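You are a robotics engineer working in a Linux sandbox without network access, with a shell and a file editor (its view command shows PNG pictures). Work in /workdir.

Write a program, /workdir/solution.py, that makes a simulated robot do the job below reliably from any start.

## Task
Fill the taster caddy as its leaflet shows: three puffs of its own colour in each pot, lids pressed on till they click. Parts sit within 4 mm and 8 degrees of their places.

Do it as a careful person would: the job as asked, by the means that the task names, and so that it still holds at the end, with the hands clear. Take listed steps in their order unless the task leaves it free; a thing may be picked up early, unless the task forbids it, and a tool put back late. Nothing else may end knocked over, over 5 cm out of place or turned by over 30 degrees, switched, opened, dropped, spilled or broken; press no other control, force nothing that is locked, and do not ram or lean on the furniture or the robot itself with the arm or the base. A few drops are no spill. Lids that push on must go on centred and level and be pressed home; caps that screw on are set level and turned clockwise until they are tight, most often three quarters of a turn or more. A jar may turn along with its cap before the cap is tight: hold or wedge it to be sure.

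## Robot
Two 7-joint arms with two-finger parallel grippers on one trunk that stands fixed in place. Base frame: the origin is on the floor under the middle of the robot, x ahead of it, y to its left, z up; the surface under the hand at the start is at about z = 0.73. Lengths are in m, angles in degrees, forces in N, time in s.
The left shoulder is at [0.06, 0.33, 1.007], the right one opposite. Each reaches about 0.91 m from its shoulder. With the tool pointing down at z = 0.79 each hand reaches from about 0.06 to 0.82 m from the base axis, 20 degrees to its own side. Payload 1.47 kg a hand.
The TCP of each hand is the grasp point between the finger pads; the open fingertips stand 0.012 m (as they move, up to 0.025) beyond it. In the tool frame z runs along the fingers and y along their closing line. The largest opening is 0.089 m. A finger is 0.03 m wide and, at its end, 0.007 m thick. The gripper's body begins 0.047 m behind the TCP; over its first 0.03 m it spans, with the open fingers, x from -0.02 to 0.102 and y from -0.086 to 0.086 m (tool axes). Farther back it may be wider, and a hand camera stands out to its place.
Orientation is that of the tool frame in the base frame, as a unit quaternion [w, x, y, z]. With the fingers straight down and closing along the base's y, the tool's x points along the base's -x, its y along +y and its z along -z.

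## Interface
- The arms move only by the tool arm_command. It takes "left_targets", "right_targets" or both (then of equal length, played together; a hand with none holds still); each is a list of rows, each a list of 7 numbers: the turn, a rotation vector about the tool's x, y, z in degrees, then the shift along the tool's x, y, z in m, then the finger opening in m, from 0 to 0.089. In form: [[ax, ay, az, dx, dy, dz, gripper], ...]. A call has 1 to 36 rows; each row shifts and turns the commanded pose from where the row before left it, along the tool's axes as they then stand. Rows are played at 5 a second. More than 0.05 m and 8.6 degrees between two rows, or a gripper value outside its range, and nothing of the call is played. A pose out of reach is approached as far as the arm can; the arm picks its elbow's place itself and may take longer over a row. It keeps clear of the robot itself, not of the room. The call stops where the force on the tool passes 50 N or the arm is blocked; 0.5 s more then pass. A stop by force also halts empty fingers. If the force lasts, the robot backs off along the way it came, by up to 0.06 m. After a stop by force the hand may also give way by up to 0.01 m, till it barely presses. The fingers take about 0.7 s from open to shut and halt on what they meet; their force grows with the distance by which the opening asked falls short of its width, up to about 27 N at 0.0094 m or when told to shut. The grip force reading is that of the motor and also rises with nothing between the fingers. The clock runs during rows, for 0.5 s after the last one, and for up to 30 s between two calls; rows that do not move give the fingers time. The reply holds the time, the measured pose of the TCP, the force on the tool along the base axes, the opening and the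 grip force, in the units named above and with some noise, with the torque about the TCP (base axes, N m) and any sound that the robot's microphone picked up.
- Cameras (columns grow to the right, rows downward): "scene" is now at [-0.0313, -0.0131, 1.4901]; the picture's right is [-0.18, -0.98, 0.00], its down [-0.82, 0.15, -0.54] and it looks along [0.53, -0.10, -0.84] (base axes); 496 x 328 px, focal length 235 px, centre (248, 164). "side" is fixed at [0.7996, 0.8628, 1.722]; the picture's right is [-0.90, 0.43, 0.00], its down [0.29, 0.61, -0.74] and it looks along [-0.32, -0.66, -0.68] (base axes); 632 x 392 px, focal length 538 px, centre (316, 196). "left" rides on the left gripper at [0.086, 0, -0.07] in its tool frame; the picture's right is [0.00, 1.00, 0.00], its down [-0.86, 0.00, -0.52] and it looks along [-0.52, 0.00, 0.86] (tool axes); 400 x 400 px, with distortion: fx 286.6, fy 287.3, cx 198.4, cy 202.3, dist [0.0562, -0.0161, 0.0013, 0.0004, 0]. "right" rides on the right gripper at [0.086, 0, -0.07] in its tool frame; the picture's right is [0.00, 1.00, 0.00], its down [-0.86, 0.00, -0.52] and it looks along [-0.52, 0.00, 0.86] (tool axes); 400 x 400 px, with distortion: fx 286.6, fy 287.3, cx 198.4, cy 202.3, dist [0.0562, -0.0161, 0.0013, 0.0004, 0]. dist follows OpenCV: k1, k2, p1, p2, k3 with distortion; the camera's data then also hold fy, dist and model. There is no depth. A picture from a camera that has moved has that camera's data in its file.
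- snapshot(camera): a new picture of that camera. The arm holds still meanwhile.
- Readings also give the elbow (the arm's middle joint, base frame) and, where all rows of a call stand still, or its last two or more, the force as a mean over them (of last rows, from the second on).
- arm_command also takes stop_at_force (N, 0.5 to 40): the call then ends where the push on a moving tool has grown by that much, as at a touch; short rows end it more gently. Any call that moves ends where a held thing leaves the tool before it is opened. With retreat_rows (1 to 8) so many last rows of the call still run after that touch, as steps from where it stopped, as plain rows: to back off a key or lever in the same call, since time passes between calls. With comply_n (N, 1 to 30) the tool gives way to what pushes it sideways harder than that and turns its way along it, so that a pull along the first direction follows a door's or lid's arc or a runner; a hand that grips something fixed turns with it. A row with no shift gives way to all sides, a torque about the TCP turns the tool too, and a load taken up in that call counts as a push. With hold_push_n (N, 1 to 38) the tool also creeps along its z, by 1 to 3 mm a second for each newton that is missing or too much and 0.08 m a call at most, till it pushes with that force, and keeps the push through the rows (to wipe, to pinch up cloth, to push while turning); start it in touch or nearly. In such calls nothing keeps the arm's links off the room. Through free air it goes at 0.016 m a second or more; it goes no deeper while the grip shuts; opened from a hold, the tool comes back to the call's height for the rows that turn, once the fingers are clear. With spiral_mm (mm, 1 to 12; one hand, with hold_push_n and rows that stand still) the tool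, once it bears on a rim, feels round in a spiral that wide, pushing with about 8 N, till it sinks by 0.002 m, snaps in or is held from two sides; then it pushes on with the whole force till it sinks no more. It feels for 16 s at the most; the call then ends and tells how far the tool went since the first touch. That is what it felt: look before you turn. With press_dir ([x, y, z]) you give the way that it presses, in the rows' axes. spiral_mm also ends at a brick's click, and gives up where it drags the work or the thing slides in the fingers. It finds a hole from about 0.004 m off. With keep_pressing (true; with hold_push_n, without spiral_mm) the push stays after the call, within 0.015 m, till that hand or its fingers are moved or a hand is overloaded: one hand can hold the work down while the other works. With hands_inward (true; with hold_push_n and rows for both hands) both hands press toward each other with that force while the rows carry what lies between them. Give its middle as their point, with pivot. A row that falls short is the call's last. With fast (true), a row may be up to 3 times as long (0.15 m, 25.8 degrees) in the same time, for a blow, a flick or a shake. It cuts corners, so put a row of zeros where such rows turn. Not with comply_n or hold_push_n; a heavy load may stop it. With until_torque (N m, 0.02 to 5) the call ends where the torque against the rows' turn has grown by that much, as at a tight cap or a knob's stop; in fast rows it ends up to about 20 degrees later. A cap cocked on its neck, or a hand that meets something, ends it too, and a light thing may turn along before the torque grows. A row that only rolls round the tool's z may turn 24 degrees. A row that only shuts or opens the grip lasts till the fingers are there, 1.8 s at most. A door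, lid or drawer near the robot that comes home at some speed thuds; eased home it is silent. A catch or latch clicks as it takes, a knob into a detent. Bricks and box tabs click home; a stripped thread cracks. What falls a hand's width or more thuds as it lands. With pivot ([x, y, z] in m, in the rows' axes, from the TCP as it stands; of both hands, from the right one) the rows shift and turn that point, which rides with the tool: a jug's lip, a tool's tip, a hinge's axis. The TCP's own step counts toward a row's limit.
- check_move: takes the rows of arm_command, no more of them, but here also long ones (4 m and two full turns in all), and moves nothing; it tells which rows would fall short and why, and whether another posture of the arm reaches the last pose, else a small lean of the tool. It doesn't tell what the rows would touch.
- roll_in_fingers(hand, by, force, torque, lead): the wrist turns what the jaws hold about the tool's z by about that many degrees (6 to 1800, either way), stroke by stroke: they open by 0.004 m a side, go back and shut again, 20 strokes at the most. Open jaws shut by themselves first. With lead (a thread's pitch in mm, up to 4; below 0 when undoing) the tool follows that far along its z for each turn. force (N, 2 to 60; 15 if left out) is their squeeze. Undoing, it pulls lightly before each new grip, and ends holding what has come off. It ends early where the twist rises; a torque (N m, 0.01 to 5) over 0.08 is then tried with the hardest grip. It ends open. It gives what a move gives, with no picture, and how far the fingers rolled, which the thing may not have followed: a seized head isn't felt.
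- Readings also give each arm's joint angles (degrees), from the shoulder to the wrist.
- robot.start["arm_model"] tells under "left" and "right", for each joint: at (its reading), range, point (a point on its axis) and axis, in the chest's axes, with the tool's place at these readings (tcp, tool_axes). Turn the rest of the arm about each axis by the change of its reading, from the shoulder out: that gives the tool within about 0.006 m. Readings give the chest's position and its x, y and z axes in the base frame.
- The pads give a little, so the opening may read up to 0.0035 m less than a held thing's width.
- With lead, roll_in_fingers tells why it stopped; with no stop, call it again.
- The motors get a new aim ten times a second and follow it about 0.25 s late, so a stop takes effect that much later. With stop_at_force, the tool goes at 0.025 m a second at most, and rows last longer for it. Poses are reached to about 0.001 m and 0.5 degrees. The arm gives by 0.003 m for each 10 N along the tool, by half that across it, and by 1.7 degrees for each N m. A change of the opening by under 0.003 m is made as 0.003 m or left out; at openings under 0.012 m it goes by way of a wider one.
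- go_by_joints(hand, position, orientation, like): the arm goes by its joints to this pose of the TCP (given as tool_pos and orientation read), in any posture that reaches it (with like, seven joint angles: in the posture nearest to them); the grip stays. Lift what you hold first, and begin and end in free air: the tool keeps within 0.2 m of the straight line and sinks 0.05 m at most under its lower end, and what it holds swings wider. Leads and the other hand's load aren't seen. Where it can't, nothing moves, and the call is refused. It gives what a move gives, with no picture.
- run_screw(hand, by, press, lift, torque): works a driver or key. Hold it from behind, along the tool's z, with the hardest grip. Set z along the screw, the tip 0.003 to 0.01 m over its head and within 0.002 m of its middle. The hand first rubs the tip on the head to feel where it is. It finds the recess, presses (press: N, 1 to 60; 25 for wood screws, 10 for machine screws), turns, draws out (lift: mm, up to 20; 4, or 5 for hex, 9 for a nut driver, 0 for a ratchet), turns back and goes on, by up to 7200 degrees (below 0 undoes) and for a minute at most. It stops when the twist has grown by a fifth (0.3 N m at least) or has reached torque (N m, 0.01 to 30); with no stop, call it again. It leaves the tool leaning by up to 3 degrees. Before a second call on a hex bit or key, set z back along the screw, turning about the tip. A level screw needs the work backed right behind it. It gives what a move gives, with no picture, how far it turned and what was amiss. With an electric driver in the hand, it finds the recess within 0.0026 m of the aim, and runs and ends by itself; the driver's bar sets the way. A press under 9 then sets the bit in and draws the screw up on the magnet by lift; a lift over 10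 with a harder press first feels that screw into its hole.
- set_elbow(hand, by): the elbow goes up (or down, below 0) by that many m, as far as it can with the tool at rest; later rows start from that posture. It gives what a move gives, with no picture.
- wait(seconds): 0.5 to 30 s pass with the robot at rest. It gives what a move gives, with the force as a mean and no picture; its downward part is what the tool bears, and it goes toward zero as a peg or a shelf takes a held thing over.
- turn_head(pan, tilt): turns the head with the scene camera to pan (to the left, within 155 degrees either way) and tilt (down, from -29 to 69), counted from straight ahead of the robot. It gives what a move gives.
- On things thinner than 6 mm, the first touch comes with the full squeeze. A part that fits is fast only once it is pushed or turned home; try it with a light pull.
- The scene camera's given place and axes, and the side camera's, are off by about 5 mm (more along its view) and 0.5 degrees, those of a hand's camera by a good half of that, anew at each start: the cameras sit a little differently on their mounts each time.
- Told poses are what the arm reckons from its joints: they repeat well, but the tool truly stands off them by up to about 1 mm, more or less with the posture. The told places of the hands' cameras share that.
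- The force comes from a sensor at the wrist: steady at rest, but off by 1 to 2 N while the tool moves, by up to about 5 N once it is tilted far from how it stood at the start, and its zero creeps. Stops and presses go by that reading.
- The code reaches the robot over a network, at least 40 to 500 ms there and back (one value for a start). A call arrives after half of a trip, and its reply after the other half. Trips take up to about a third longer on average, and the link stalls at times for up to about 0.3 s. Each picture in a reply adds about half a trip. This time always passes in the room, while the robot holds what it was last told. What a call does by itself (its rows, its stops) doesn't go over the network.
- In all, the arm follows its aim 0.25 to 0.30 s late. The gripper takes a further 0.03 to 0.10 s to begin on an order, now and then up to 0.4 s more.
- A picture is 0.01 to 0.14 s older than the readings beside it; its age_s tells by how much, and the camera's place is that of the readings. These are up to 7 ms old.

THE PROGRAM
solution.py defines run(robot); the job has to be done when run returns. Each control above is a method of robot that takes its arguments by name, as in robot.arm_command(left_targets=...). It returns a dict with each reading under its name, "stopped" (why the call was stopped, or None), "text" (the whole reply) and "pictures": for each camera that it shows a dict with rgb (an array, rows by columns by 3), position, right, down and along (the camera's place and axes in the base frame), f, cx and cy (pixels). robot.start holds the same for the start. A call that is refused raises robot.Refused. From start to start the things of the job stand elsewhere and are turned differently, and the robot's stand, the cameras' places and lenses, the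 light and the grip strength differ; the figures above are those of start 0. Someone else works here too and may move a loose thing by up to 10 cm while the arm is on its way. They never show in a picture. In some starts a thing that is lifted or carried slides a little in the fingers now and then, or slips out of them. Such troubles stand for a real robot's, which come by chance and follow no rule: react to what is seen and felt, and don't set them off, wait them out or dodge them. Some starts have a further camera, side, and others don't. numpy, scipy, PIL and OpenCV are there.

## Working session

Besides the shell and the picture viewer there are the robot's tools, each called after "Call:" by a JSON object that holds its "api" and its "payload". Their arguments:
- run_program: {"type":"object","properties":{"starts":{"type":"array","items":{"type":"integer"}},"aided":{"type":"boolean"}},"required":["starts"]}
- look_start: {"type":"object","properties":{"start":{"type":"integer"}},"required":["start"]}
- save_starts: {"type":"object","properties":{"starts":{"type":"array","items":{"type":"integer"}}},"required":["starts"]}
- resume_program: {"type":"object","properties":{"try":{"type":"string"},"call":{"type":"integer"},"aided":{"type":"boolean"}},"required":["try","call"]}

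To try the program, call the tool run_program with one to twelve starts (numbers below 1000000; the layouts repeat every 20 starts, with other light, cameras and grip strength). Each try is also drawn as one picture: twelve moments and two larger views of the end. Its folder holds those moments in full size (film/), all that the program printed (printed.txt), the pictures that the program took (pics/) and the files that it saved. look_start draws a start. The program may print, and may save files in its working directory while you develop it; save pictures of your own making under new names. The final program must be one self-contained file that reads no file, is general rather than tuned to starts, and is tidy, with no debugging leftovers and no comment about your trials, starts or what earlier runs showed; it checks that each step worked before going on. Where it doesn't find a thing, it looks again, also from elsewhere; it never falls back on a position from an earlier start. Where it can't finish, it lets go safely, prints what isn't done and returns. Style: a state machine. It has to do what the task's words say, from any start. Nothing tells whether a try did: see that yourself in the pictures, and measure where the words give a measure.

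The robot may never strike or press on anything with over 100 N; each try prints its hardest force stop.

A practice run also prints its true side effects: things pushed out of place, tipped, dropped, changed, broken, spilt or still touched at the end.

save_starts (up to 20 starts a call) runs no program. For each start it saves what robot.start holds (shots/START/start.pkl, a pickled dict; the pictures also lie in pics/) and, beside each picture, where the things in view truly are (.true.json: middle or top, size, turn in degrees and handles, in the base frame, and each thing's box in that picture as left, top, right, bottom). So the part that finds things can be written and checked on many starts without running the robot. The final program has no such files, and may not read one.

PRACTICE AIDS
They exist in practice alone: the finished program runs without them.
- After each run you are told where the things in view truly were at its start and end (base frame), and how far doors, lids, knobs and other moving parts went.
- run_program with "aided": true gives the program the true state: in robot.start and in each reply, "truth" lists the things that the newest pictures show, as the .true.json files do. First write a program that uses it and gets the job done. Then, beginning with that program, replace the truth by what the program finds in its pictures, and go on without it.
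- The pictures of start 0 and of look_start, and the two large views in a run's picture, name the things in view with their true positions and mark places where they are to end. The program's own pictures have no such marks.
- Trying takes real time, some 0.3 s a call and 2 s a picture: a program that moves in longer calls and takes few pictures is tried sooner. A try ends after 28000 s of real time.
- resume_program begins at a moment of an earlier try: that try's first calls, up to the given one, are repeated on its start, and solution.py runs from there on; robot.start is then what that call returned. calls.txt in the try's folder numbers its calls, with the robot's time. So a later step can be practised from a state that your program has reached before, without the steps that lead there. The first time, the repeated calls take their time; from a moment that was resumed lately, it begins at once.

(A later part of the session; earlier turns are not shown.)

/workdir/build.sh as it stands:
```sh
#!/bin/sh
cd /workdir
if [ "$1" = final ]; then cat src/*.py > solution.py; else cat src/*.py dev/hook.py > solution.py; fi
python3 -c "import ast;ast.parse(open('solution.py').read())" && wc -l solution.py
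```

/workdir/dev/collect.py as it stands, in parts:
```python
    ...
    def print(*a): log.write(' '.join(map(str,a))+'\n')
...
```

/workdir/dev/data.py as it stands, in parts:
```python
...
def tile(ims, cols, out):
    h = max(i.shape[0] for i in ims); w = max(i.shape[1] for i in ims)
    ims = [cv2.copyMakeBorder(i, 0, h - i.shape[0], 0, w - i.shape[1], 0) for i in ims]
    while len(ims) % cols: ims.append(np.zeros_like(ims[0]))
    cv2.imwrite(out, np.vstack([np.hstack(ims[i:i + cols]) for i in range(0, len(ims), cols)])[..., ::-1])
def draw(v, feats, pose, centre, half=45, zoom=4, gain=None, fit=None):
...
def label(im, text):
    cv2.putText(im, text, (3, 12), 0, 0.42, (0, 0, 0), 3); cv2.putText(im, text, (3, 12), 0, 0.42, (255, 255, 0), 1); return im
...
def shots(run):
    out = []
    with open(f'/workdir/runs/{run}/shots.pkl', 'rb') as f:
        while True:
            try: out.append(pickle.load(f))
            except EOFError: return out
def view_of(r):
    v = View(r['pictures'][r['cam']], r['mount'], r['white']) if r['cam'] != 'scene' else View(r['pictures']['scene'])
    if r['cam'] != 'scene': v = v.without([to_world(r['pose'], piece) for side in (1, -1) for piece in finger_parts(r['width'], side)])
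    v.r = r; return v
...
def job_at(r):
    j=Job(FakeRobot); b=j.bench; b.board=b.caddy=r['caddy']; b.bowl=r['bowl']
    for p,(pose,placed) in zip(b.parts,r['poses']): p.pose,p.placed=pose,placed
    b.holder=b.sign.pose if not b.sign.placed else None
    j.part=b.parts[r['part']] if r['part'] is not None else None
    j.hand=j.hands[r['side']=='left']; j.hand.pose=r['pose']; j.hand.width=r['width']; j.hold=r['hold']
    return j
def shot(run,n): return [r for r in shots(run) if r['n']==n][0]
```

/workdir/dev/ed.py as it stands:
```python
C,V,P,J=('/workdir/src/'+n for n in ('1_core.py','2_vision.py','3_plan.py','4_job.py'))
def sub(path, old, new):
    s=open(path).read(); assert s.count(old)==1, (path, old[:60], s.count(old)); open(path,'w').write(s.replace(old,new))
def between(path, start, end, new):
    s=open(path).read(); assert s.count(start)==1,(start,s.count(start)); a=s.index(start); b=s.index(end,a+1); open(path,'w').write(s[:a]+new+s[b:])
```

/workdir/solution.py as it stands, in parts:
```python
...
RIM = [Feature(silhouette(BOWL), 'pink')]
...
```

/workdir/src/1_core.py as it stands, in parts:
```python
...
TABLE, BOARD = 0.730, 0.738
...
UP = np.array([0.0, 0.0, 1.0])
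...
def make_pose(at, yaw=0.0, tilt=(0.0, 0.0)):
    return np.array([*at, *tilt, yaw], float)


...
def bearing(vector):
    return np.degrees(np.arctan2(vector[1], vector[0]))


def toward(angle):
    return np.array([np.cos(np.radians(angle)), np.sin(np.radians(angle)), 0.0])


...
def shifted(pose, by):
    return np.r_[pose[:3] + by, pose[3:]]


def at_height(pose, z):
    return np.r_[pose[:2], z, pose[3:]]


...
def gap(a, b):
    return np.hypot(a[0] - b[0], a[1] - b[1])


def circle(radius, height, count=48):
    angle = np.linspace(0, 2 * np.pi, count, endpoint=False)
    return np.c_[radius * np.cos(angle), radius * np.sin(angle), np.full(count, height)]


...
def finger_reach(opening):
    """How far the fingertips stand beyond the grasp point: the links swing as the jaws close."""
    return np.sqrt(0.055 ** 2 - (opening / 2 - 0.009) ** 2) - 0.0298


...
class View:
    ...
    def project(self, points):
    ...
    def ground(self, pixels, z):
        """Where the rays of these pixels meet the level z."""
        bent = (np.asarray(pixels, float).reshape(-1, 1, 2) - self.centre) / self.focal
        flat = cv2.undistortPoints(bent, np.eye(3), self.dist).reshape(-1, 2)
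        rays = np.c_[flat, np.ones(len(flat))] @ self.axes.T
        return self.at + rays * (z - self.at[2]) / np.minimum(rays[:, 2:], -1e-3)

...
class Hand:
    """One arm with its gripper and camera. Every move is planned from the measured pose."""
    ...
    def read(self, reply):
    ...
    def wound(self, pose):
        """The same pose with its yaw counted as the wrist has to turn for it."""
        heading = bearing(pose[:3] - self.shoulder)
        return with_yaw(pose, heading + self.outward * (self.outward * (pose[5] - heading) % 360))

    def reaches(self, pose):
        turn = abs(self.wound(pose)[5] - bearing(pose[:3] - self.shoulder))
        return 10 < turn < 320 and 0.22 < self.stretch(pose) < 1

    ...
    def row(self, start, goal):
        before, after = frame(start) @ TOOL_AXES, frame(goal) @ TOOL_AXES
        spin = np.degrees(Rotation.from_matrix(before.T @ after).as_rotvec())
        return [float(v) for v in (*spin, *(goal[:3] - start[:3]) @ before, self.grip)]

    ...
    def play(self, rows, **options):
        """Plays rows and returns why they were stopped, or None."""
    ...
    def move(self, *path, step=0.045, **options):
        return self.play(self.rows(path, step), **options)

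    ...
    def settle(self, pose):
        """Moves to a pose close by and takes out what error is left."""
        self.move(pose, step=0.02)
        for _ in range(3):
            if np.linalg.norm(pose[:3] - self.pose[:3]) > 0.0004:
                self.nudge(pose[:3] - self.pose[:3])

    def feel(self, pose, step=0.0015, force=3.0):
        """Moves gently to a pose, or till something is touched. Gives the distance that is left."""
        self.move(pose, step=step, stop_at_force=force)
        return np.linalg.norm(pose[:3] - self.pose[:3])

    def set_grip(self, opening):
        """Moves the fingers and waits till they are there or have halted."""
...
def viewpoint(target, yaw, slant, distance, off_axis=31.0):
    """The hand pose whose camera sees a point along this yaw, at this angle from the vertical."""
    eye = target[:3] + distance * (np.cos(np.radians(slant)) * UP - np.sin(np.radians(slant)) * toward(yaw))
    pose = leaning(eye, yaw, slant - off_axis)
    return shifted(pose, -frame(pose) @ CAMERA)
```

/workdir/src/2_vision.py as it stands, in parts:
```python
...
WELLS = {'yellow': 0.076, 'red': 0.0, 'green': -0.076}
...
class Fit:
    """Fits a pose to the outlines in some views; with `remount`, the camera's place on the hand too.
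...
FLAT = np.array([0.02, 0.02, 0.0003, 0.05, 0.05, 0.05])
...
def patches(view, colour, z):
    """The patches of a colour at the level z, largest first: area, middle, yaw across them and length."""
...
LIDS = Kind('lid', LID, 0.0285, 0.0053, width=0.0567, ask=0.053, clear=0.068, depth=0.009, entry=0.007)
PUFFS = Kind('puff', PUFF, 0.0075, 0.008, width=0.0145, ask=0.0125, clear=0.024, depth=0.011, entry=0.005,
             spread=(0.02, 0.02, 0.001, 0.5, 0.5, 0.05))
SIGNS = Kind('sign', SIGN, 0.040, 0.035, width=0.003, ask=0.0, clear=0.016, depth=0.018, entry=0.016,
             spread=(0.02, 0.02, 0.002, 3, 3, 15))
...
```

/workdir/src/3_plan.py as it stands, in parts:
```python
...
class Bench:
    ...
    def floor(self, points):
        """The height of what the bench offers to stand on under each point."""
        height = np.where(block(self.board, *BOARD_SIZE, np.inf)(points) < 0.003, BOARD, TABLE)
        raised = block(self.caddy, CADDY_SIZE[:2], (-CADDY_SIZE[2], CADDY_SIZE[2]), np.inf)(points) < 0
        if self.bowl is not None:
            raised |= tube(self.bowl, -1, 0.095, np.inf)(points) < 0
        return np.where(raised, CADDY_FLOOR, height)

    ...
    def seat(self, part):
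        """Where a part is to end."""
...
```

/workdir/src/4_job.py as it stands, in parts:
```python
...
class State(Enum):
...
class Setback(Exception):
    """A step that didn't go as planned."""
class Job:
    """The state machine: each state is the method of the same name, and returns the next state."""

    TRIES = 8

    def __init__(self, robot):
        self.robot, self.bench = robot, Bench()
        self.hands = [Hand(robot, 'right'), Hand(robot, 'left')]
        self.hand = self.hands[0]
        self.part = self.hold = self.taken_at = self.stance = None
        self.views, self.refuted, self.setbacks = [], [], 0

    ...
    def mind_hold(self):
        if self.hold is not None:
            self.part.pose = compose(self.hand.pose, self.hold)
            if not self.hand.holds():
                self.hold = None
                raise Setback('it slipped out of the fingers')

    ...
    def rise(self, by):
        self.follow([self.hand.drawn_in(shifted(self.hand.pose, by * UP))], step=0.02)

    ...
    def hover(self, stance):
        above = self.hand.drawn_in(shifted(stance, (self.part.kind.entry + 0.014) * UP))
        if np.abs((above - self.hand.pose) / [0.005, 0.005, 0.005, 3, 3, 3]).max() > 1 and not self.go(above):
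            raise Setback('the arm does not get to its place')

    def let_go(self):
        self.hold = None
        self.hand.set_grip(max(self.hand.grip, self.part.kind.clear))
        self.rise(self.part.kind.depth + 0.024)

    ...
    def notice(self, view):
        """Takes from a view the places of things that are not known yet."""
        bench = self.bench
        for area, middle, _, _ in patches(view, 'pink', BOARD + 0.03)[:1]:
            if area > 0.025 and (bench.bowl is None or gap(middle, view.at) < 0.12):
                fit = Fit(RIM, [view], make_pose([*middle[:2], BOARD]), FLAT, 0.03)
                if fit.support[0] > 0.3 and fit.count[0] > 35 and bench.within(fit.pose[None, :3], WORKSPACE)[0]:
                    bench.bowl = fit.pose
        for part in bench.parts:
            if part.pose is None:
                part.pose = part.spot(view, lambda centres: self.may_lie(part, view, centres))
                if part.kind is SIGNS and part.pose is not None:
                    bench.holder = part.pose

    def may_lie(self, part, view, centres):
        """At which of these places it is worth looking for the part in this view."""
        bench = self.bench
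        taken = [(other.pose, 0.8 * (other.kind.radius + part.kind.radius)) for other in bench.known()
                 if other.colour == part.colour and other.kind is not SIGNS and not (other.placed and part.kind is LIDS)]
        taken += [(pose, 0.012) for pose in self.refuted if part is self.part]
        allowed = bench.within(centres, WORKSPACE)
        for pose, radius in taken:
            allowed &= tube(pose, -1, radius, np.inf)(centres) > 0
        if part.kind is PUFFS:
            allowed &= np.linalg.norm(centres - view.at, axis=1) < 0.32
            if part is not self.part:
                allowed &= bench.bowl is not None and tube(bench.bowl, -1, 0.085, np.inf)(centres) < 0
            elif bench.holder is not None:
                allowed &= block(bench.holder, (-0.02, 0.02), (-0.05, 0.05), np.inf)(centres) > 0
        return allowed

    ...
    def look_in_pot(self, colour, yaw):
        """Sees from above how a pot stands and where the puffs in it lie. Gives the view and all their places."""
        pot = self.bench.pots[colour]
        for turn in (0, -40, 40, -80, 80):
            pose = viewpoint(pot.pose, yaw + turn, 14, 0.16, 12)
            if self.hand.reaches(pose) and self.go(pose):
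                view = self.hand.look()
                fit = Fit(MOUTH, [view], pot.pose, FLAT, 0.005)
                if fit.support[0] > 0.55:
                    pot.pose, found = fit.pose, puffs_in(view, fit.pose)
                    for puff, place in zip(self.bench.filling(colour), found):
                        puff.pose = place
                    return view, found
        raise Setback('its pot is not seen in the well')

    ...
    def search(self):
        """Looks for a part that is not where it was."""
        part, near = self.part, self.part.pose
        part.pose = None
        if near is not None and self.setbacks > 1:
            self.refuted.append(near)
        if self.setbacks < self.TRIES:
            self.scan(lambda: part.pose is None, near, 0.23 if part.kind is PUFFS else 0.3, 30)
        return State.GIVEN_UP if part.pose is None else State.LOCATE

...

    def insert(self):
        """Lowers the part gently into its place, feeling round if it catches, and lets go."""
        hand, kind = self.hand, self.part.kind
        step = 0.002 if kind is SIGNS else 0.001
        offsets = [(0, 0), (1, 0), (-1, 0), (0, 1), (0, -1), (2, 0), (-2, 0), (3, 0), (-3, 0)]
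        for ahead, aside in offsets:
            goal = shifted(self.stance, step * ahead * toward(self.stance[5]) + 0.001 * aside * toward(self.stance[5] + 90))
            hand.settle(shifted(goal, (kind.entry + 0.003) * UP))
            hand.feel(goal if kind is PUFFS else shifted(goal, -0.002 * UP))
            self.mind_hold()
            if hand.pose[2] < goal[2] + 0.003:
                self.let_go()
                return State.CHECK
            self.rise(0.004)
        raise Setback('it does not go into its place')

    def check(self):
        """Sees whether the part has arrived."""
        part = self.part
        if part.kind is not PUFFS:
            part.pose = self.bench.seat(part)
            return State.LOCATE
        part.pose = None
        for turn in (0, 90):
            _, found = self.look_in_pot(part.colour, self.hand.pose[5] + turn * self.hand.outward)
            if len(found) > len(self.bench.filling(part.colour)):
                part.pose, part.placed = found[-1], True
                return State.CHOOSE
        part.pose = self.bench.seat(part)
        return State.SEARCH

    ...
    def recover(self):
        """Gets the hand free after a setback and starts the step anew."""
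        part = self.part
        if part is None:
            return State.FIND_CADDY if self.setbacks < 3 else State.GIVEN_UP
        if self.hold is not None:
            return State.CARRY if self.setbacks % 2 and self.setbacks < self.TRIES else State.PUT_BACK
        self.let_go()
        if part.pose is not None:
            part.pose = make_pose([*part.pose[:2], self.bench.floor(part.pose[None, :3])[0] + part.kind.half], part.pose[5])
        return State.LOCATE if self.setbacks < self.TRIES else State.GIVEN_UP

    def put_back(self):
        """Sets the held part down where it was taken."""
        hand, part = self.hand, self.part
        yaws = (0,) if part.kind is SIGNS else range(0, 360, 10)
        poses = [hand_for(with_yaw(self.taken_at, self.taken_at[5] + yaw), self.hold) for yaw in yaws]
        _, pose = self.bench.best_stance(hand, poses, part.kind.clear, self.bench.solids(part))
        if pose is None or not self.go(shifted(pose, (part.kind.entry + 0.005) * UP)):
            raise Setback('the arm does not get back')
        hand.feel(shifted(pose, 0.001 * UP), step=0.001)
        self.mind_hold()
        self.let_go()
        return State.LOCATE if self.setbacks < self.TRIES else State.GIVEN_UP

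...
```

```bash
cd /workdir && cat > dev/exp2.py <<'E'

def run(robot):
    np.set_printoptions(suppress=True)
    R=Hand(robot,'right'); R.grip=0.016
    log=open('log.txt','w',buffering=1)
    def say(*a): log.write(' '.join(map(str,a))+'\n')
    def sign(): return [(a['centre'],a['tilt']) for a in robot.snapshot(camera='right')['truth'] if 'sign' in a['name']]
    p0=R.pose.copy(); say(p0.round(4), sign())
    R.set_grip(0.0); say(R.width,R.squeeze,R.force,sign())
    for k in range(10):
        R.play([R.row(R.pose,shifted(R.pose,0.002*UP))]); say(((R.pose-p0)[:3]*1e3).round(1),R.width,R.squeeze,R.force,sign())
E
cat src/1_core.py dev/exp2.py > solution.py
python3 - <<'E'
exec(open('dev/data.py').read())
S=shots('019_start14'); ims=[]
for a,b in zip(S,S[1:]):
    if a['state']=='SURVEY':
        print(a['n'],a['side'],None if b['bowl'] is None else ((b['bowl']-b['caddy'])[:2]*1e3).round())
        if a['n']>=17 and b['bowl'] is not None:
            v=view_of(a); ims.append(label(draw(v,RIM,b['bowl'],v.ground([[200,200]],0.75)[0],half=200,zoom=1),str(a['n'])))
tile(ims,4,'/tmp/v/m.png')
E
```

```text
10 right None
11 right [-15. 295.]
12 right [-15. 295.]
13 left [-15. 295.]
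14 left [-15. 295.]
15 left [-15. 295.]
16 left [-15. 295.]
17 left [-15. 295.]
18 right [-15. 295.]
19 right [-15. 295.]
20 left [-15. 295.]
```

Call:
{"api": "resume_program", "payload": {"try": "019_start3", "call": 679, "aided": true}}

```text
start 3: the program ran to its end; ended at 869 s after 24 calls; force stops 0; side effects: none; picture: runs/020_start3/film.png
truly, at the start (base frame, m): cheese pot middle [0.303, -0.138, 0.756], turned 70.0 degrees; cheese puff middle [0.44, 0.457, 0.75], turned 48.0 degrees; cheese puff middle [0.399, 0.405, 0.75], turned -173.0 degrees; cheese puff middle [0.467, 0.419, 0.75], turned 59.0 degrees; chilli pot middle [0.596, -0.208, 0.756], turned 99.0 degrees; chilli puff middle [0.431, 0.392, 0.75], turned 155.0 degrees; chilli puff middle [0.414, 0.347, 0.75], turned 119.0 degrees; chilli puff middle [0.472, 0.375, 0.75], turned -62.0 degrees; seaweed pot middle [0.401, -0.195, 0.756], turned 93.0 degrees; seaweed puff middle [0.501, 0.444, 0.75], turned 173.0 degrees; seaweed puff middle [0.522, 0.385, 0.75], turned 153.0 degrees; seaweed puff middle [0.48, 0.333, 0.75], turned -161.0 degrees; taster sign middle [0.574, -0.13, 0.773], turned -90.0 degrees; yellow pot lid middle [0.424, -0.083, 0.743], turned -11.0 degrees; red pot lid middle [0.52, -0.145, 0.743], turned -174.0 degrees; green pot lid middle [0.483, -0.245, 0.743], turned -90.0 degrees
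truly, at the end (base frame, m): cheese pot middle [0.476, 0.196, 0.76], turned 80.0 degrees; cheese puff middle [0.48, 0.208, 0.754], turned -46.0 degrees; cheese puff middle [0.478, 0.187, 0.753], turned 59.0 degrees; cheese puff middle [0.467, 0.2, 0.754], turned 42.0 degrees; chilli pot middle [0.475, 0.12, 0.76], turned 137.0 degrees; chilli puff middle [0.473, 0.11, 0.754], turned 96.0 degrees; chilli puff middle [0.484, 0.125, 0.753], turned 147.0 degrees; chilli puff middle [0.467, 0.127, 0.753], turned 150.0 degrees; seaweed pot middle [0.475, 0.044, 0.76], turned 106.0 degrees; seaweed puff middle [0.476, 0.034, 0.754], turned 142.0 degrees; seaweed puff middle [0.464, 0.044, 0.754], turned -6.0 degrees; seaweed puff middle [0.479, 0.051, 0.754], turned 126.0 degrees; taster sign middle [0.575, -0.13, 0.773], turned -90.0 degrees; yellow pot lid middle [0.476, 0.196, 0.775], turned 19.0 degrees; red pot lid middle [0.475, 0.12, 0.775], turned 146.0 degrees; green pot lid middle [0.475, 0.044, 0.775], turned -70.0 degrees
```

View /tmp/v/m.png

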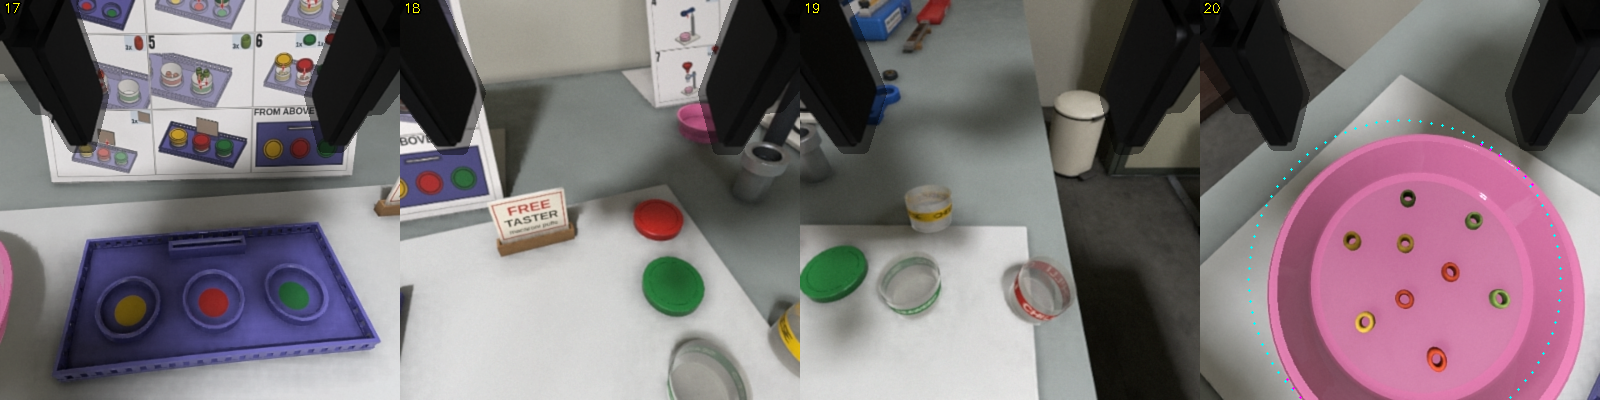

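```bash
cd /workdir && cat runs/020_*/log.txt
```

```text
[  0.576   -0.1295   0.8148   0.1602   1.2968 -89.8379] [([0.574, -0.13, 0.773], 2)]
0.0028 24.8 [-1.7 -0.6 -0.2] [([0.574, -0.13, 0.773], 2)]
[-0.6  0.3  2. ] 0.0028 24.0 [-1.3 -0.2 -1. ] [([0.574, -0.13, 0.775], 2)]
[-0.5 -0.1  4. ] 0.0028 24.8 [-0.6 -0.2 -0.5] [([0.574, -0.13, 0.777], 2)]
[-0.7  0.   6.3] 0.0028 24.8 [-0.6 -0.2 -0.4] [([0.574, -0.13, 0.779], 1)]
[-0.5  0.   7.5] 0.0028 24.9 [-1.7 -0.1 -0.7] [([0.574, -0.13, 0.781], 2)]
[-0.5 -0.2  9.9] 0.0028 25.5 [-1.4 -0.2  0.1] [([0.574, -0.13, 0.783], 2)]
[-0.4 -0.1 12. ] 0.004 0.0 [-0.6  0.  -0.3] [([0.574, -0.13, 0.773], 2)]
[-0.1  0.1 14. ] 0.0028 24.5 [-1.1  0.  -0.2] [([0.574, -0.13, 0.775], 2)]
[ 0.   0.1 16.6] 0.002 3.5 [-0.6  0.5  1.5] [([0.574, -0.13, 0.773], 2)]
[ 0.1  0.  17.6] 0.0 22.0 [-0.6 -0.2  0. ] [([0.574, -0.13, 0.773], 2)]
[ 0.1  0.4 19.8] 0.0 22.5 [-0.7  0.  -0.6] [([0.575, -0.13, 0.773], 3)]
```

```bash
cd /workdir && cat > dev/exp2.py <<'E'

def run(robot):
    np.set_printoptions(suppress=True)
    R=Hand(robot,'right')
    log=open('log.txt','w',buffering=1)
    def say(*a): log.write(' '.join(map(str,a))+'\n')
    def thing(n): return [a for a in robot.snapshot(camera='right')['truth'] if n in a['name']][0]
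    def go(H,p,z=0.87):
        p=H.wound(p); return H.move(at_height(H.pose,max(z,H.pose[2])),at_height(p,max(z,p[2])),p)
    for name,kind,ask,yaw in (('sign',SIGNS,0.0,-90),('green pot lid',LIDS,0.053,-90),('sign',SIGNS,0.0,-90)):
        c=np.array([a for a in robot.start['truth'] if name in a['name']][0]['centre'])
        g=make_pose(c+(kind.half-kind.depth+finger_reach(kind.width)+.0005)*UP,yaw); R.set_grip(kind.clear); go(R,shifted(g,0.03*UP)); g=R.wound(g); R.move(g,step=0.02)
        for k in range(7):
            R.settle(g); R.set_grip(ask); out=[]
            for h in (0.0105,0.0105,0.0105):
                st=R.move(shifted(g,h*UP),step=0.02); out.append(f"{R.width*1e3:.1f}/{R.squeeze:.0f}{'S' if st else ''}")
            z=thing(name)['centre'][2]-c[2]
            R.feel(g); R.set_grip(kind.clear); say(name[:5],*out,round(z*1e3))
        R.move(shifted(g,0.04*UP))
E
cat src/1_core.py src/2_vision.py dev/exp2.py > solution.py
```

```text
(no output)
```

Call:
{"api": "run_program", "payload": {"starts": [3,16], "aided": true}}

```text
start 3: the program ran to its end; ended at 286 s after 245 calls; force stops 0; side effects: none; picture: runs/021_start3/film.png
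truly, at the start (base frame, m): cheese pot middle [0.303, -0.138, 0.756], turned 70.0 degrees; cheese puff middle [0.44, 0.457, 0.75], turned 48.0 degrees; cheese puff middle [0.399, 0.405, 0.75], turned -173.0 degrees; cheese puff middle [0.467, 0.419, 0.75], turned 59.0 degrees; chilli pot middle [0.596, -0.208, 0.756], turned 99.0 degrees; chilli puff middle [0.431, 0.392, 0.75], turned 155.0 degrees; chilli puff middle [0.414, 0.347, 0.75], turned 119.0 degrees; chilli puff middle [0.472, 0.375, 0.75], turned -62.0 degrees; seaweed pot middle [0.401, -0.195, 0.756], turned 93.0 degrees; seaweed puff middle [0.501, 0.444, 0.75], turned 173.0 degrees; seaweed puff middle [0.522, 0.385, 0.75], turned 153.0 degrees; seaweed puff middle [0.48, 0.333, 0.75], turned -161.0 degrees; taster sign middle [0.574, -0.13, 0.773], turned -90.0 degrees; yellow pot lid middle [0.424, -0.083, 0.743], turned -11.0 degrees; red pot lid middle [0.52, -0.145, 0.743], turned -174.0 degrees; green pot lid middle [0.483, -0.245, 0.743], turned -90.0 degrees
truly, at the end (base frame, m): cheese pot middle [0.303, -0.138, 0.756], turned 70.0 degrees; cheese puff middle [0.44, 0.457, 0.75], turned 49.0 degrees; cheese puff middle [0.399, 0.405, 0.75], turned -173.0 degrees; cheese puff middle [0.467, 0.419, 0.75], turned 59.0 degrees; chilli pot middle [0.596, -0.208, 0.756], turned 99.0 degrees; chilli puff middle [0.431, 0.392, 0.75], turned 155.0 degrees; chilli puff middle [0.414, 0.347, 0.75], turned 119.0 degrees; chilli puff middle [0.472, 0.375, 0.75], turned -62.0 degrees; seaweed pot middle [0.401, -0.195, 0.756], turned 93.0 degrees; seaweed puff middle [0.501, 0.444, 0.75], turned 173.0 degrees; seaweed puff middle [0.522, 0.385, 0.75], turned 153.0 degrees; seaweed puff middle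 [0.48, 0.333, 0.75], turned -161.0 degrees; taster sign middle [0.574, -0.13, 0.773], turned -90.0 degrees; yellow pot lid middle [0.424, -0.083, 0.743], turned -11.0 degrees; red pot lid middle [0.52, -0.145, 0.743], turned -174.0 degrees; green pot lid middle [0.483, -0.247, 0.743], turned -91.0 degrees

start 16: the program ran to its end; ended at 242 s after 245 calls; force stops 0; side effects: none; picture: runs/021_start16/film.png
truly, at the start (base frame, m): cheese pot middle [0.659, 0.04, 0.756], turned -71.0 degrees; cheese puff middle [0.49, 0.457, 0.75], turned 48.0 degrees; cheese puff middle [0.449, 0.405, 0.75], turned -173.0 degrees; cheese puff middle [0.517, 0.419, 0.75], turned 59.0 degrees; chilli pot middle [0.452, -0.323, 0.753], turned 77.0 degrees; chilli puff middle [0.481, 0.392, 0.75], turned 155.0 degrees; chilli puff middle [0.464, 0.347, 0.75], turned 119.0 degrees; chilli puff middle [0.522, 0.375, 0.75], turned -62.0 degrees; seaweed pot middle [0.443, -0.21, 0.756], turned 103.0 degrees; seaweed puff middle [0.551, 0.444, 0.75], turned 173.0 degrees; seaweed puff middle [0.572, 0.385, 0.75], turned 153.0 degrees; seaweed puff middle [0.53, 0.333, 0.75], turned -161.0 degrees; taster sign middle [0.624, -0.13, 0.773], turned -90.0 degrees; yellow pot lid middle [0.423, -0.112, 0.743], turned -2.0 degrees; red pot lid middle [0.635, -0.251, 0.743], turned -27.0 degrees; green pot lid middle [0.533, -0.245, 0.743], turned -90.0 degrees
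truly, at the end (base frame, m): cheese pot middle [0.659, 0.04, 0.756], turned -71.0 degrees; cheese puff middle [0.49, 0.457, 0.75], turned 49.0 degrees; cheese puff middle [0.449, 0.405, 0.75], turned -173.0 degrees; cheese puff middle [0.517, 0.419, 0.75], turned 59.0 degrees; chilli pot middle [0.452, -0.324, 0.753], turned 77.0 degrees; chilli puff middle [0.481, 0.392, 0.75], turned 155.0 degrees; chilli puff middle [0.464, 0.347, 0.75], turned 119.0 degrees; chilli puff middle [0.522, 0.375, 0.75], turned -62.0 degrees; seaweed pot middle [0.443, -0.21, 0.756], turned 103.0 degrees; seaweed puff middle [0.552, 0.444, 0.75], turned 173.0 degrees; seaweed puff middle [0.572, 0.385, 0.75], turned 153.0 degrees; seaweed puff middle [0.53, 0.333, 0.75], turned -161.0 degrees; taster sign middle [0.624, -0.13, 0.773], turned -90.0 degrees; yellow pot lid middle [0.423, -0.112, 0.743], turned -1.0 degrees; red pot lid middle [0.635, -0.251, 0.743], turned -27.0 degrees; green pot lid middle [0.534, -0.247, 0.743], turned -90.0 degrees
```

```bash
cd /workdir && paste runs/021_start3/log.txt runs/021_start16/log.txt; grep -h inhand runs/01[89]*/log.txt | cut -d']' -f2- | tr -s ' ' | sed 's/inhand//' | tr '\n' '|' | fold -w 200
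```

```text
sign 2.8/25 2.8/25 2.8/25 10	sign 2.7/25 2.7/25 3.1/25 10
sign 2.8/25 2.8/24 2.8/25 11	sign 2.7/25 2.7/25 2.7/25 11
sign 2.8/25 2.8/26 2.8/24 11	sign 2.7/25 2.7/25 2.7/25 11
sign 2.8/25 2.8/25 2.8/25 10	sign 2.7/25 2.7/25 2.7/25 10
sign 2.8/25 2.8/25 2.8/25 10	sign 2.7/25 2.7/24 2.7/25 11
sign 2.8/25 2.8/25 2.8/25 11	sign 3.1/25 3.1/25 2.7/25 11
sign 2.8/25 2.8/24 2.8/25 10	sign 2.7/25 2.7/25 2.7/25 10
green 56.8/19 56.8/19 56.8/19 11	green 56.9/19 56.9/19 56.9/19 10
green 56.8/16 56.8/17 56.8/16 11	green 56.9/16 56.9/17 56.9/17 10
green 56.8/18 56.8/18 56.8/18 10	green 56.9/19 56.9/18 56.9/18 11
green 56.8/17 56.8/17 56.8/17 10	green 56.9/19 56.9/19 56.9/19 10
green 56.8/16 56.8/16 56.8/16 11	green 56.9/19 56.9/19 56.9/18 11
green 56.8/19 56.8/19 56.8/19 11	green 56.9/19 56.9/19 56.9/18 10
green 56.8/17 56.8/17 56.8/17 11	green 56.9/19 56.9/18 56.9/18 10
sign 2.8/24 2.8/25 2.8/25 10	sign 2.7/25 2.7/24 2.7/25 11
sign 2.8/25 2.8/25 2.8/25 11	sign 2.7/25 2.7/25 2.7/25 10
sign 2.8/25 2.8/25 2.8/25 9	sign 2.7/24 2.7/25 2.7/25 11
sign 2.8/25 2.8/25 2.8/24 10	sign 2.7/25 2.7/25 2.7/25 10
sign 2.8/25 2.8/25 2.8/25 11	sign 2.7/25 2.7/25 2.7/25 11
sign 2.8/25 2.8/24 2.8/25 10	sign 2.7/25 2.7/25 2.7/25 11
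sign 2.8/25 2.8/24 2.8/25 11	sign 2.7/24 2.7/26 2.7/24 11
  [ 1.9 -0.2 -2.6] [ 0.6 -0.4]|  [ 0.7 0.2 -2.2] [-0.4 0.7]|  [ 0.8 -0.2 -1.1] [ 0.2 -0.3]|  [-1. -0.1 0.4] [0.4 0.1]|  [ 0.2 -0.1 0. ] [ 0.5 -0.2]|  [ 0.3 -0.1 3.1] [ 0.2 -1.1]|  [ 1.1 0.3 -2.2] [-0.
5 -0.3]|  [ 1.9 0.1 -0.9] [-0.6 -0.5]|  [ 1.6 -0.1 -1. ] [ 0.3 -0.3]|  [ 1.6 0.1 -2.7] [-0.6 0.9]|  [ 1.3 -0.1 -1.7] [-0. 0.7]|  [ 1.5 0.3 -2.3] [-0.5 1.1]|  [ 1.1 0.1 -1.9] [0. 0.5]|  [ 1.5 -0.1 -3.1
] [0.1 1.5]|  [ 0.5 0.1 -2.4] [-0.5 -0.7]|  [ 1.5 0. -2.5] [-0.2 0.8]|  [ 1.5 -0. -2.4] [-0. 0.7]|  [ 1.5 -0.1 -2.5] [-0.1 0.1]|  [-0.4 -0.2 0.3] [-0.1 -0.5]|  [ 0. -0.2 0.2] [-0.2 -0.1]|  [ 0.1 0.1 -
0.2] [ 0.3 -1.1]|  [ 1. -0.2 -2.2] [0.4 0.2]|  [-0.2 -0.1 -0.9] [0.1 1.9]|  [ 0.1 -0.2 -2.2] [ 0.3 -0.8]|  [-1.3 0. 0.7] [0. 0.4]|  [-0.8 -0.2 0.3] [ 0.5 -0. ]|  [-0. -0.4 -0.1] [-0.3 -1.8]|
```

```bash
cd /workdir && python3 - <<'E'
exec(open('dev/data.py').read())
for run,n in (('019_start14',20),('019_start1',17),('019_start16',17),('019_start3',23)):
    r=shot(run,n); v=view_of(r)
    for area,middle,_,l in patches(v,'pink',BOARD+0.03)[:1]:
        f=Fit(RIM,[v],make_pose([*middle[:2],BOARD]),FLAT,0.03); print(run,area,l,((middle-r['caddy'][:3])*1e3).round(),gap(middle,v.at),f.support,f.count,((f.pose-r['caddy'])[:2]*1e3).round())
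    px=v.project(f.pose[:3]+circle(0.108,0.03,8)); print([cv2.cvtColor(v.rgb[int(y)][int(x)][None,None],cv2.COLOR_RGB2HSV)[0,0].round(2).tolist() for x,y in px if 0<x<399 and 0<y<399][:3])
E
```

```text
019_start14 0.04142790454580728 0.24004010009765625 [ -3. 286.  26.] 0.05415664522386773 [0.53968254] [34.] [-18. 274.]
[[329.55999755859375, 0.46000000834465027, 203.60000610351562], [330.32000732421875, 0.46000000834465027, 189.1300048828125], [332.9700012207031, 0.4699999988079071, 158.1300048828125]]
019_start1 0.04314375057712942 0.24156690979003906 [ -4. 282.  26.] 0.05290897522570119 [1.] [67.] [-17. 276.]
[[331.95001220703125, 0.47999998927116394, 157.58999633789062], [332.4100036621094, 0.47999998927116394, 143.6300048828125], [337.1099853515625, 0.47999998927116394, 121.68000030517578]]
019_start16 0.041615075250498484 0.2405301055908203 [ -6. 288.  26.] 0.048596751811056056 [0.63492063] [40.] [-18. 274.]
[[332.70001220703125, 0.4699999988079071, 156.6999969482422], [331.4700012207031, 0.47999998927116394, 146.32000732421875], [330.7200012207031, 0.46000000834465027, 133.10000610351562]]
019_start3 0.04332710403081775 0.2420293884277344 [ -8. 286.  26.] 0.055127389598720024 [1.] [67.] [-17. 276.]
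[[330.6300048828125, 0.44999998807907104, 158.22999572753906], [332.8999938964844, 0.47999998927116394, 145.42999267578125], [336.1000061035156, 0.49000000953674316, 119.81999969482422]]
```

```bash
cd /workdir && python3 - <<'E'
exec(open('dev/ed.py').read())
sub(J,"fit.count[0] > 35","fit.count[0] > 24")
sub(J,'''        for turn in (0, -40, 40, -80, 80):
            pose = viewpoint(pot.pose, yaw + turn, 14, 0.16, 12)
            if self.hand.reaches(pose) and self.go(pose):
''','''        poses = (viewpoint(pot.pose, yaw + turn, slant, 0.16, off_axis)
                 for turn in (0, -45, 45, -90, 90, -135, 135, 180) for slant, off_axis in ((14, 12), (2, 16)))
        for pose in itertools.islice(filter(self.hand.reaches, poses), 3):
            if self.go(pose):
''')
between(J,"    def insert(self)","    def check(self)",'''    def insert(self):
        """Lets the part go in its place."""
        self.lower(self.stance)
        self.let_go()
        return State.CHECK

''')
sub(J,"    def let_go(self):",'''    def lower(self, stance):
        """Lowers the held part gently into a seat, feeling round if it catches on the rim."""
        hand, kind = self.hand, self.part.kind
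        step = 0.002 if kind is SIGNS else 0.001
        for ahead, aside in ((0, 0), (1, 0), (-1, 0), (0, 1), (0, -1), (2, 0), (-2, 0), (3, 0), (-3, 0)):
            goal = shifted(stance, step * ahead * toward(stance[5]) + 0.001 * aside * toward(stance[5] + 90))
            hand.settle(at_height(goal, hand.pose[2]))
            hand.feel(goal if kind is PUFFS else shifted(goal, -0.002 * UP))
            self.mind_hold()
            if hand.pose[2] < goal[2] + max(0.003, kind.entry - 0.004):
                return
            self.rise(0.005)
        raise Setback('it does not go in')

    def let_go(self):''')
sub(J,'''        if pose is None or not self.go(shifted(pose, (part.kind.entry + 0.005) * UP)):
            raise Setback('the arm does not get back')
        hand.feel(shifted(pose, 0.001 * UP), step=0.001)
        self.mind_hold()
        self.let_go()
''','''        if pose is None:
            raise Setback('the arm does not get back')
        self.hover(pose)
        self.lower(pose)
        self.let_go()
        part.pose = self.taken_at
''')
sub(J,'''        taken += [(pose, 0.012) for pose in self.refuted if part is self.part]
''','''        taken += [(pose, 0.012) for pose in self.refuted
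                  if part is self.part and sum(gap(pose, other) < 0.012 for other in self.refuted) > 2]
''')
sub(J,'''        if near is not None and self.setbacks > 1:
''','''        if near is not None:
''')
sub(J,"TRIES = 8","TRIES = 10")
sub(J,'''        if part.pose is not None:
            part.pose = make_pose([*part.pose[:2], self.bench.floor(part.pose[None, :3])[0] + part.kind.half], part.pose[5])
        return State.LOCATE if self.setbacks < self.TRIES else State.GIVEN_UP
''','''        if self.setbacks >= self.TRIES:
            return State.GIVEN_UP
        if part.pose is not None:
            if gap(part.pose, self.bench.seat(part)) < 0.02:
                return State.CHECK
            part.pose = make_pose([*part.pose[:2], self.bench.floor(part.pose[None, :3])[0] + part.kind.half], part.pose[5])
        return State.LOCATE
''')
E
python3 - <<'E'
exec(open('dev/data.py').read())
r=shot('019_start1',70); j=job_at(r); b=j.bench
for cx in (0.426,0.526,0.626):
  for cy in (-0.08,0.02,0.12):
    out=[]
    for h in j.hands:
      for y in WELLS.values():
        pot=make_pose([cx,cy+y,0.76]); yaw=bearing(pot[:3]-h.shoulder)+h.outward*30
        ok=[(t,s) for t in (0,-45,45,-90,90,-135,135,180) for s,o in ((14,12),(2,16)) if h.reaches(viewpoint(pot,yaw+t,s,0.16,o))]
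        out.append(f"{len(ok)}{ok[0] if ok else ''}")
    print(cx,cy,*out)
E
./build.sh
```

```text
0.426 -0.08 14(0, 14) 14(0, 14) 14(0, 14) 14(0, 14) 14(0, 14) 13(0, 14)
0.426 0.02 14(0, 14) 14(0, 14) 14(0, 14) 14(0, 14) 14(0, 14) 14(0, 14)
0.426 0.12 12(0, 14) 14(0, 14) 14(0, 14) 14(0, 14) 14(0, 14) 14(0, 14)
0.526 -0.08 14(0, 14) 14(0, 14) 14(0, 14) 14(0, 14) 13(0, 14) 10(45, 14)
0.526 0.02 13(0, 14) 14(0, 14) 14(0, 14) 14(0, 14) 14(0, 14) 13(0, 14)
0.526 0.12 8(-90, 14) 12(0, 14) 13(0, 14) 14(0, 14) 14(0, 14) 14(0, 14)
0.626 -0.08 12(0, 14) 13(0, 14) 14(0, 14) 12(0, 14) 8(90, 14) 3(90, 2)
0.626 0.02 8(-90, 14) 12(0, 14) 13(0, 14) 13(0, 14) 12(0, 14) 9(45, 14)
0.626 0.12 2(-135, 2) 7(-90, 14) 10(-45, 14) 14(0, 14) 13(0, 14) 13(0, 14)
1436 solution.py
```

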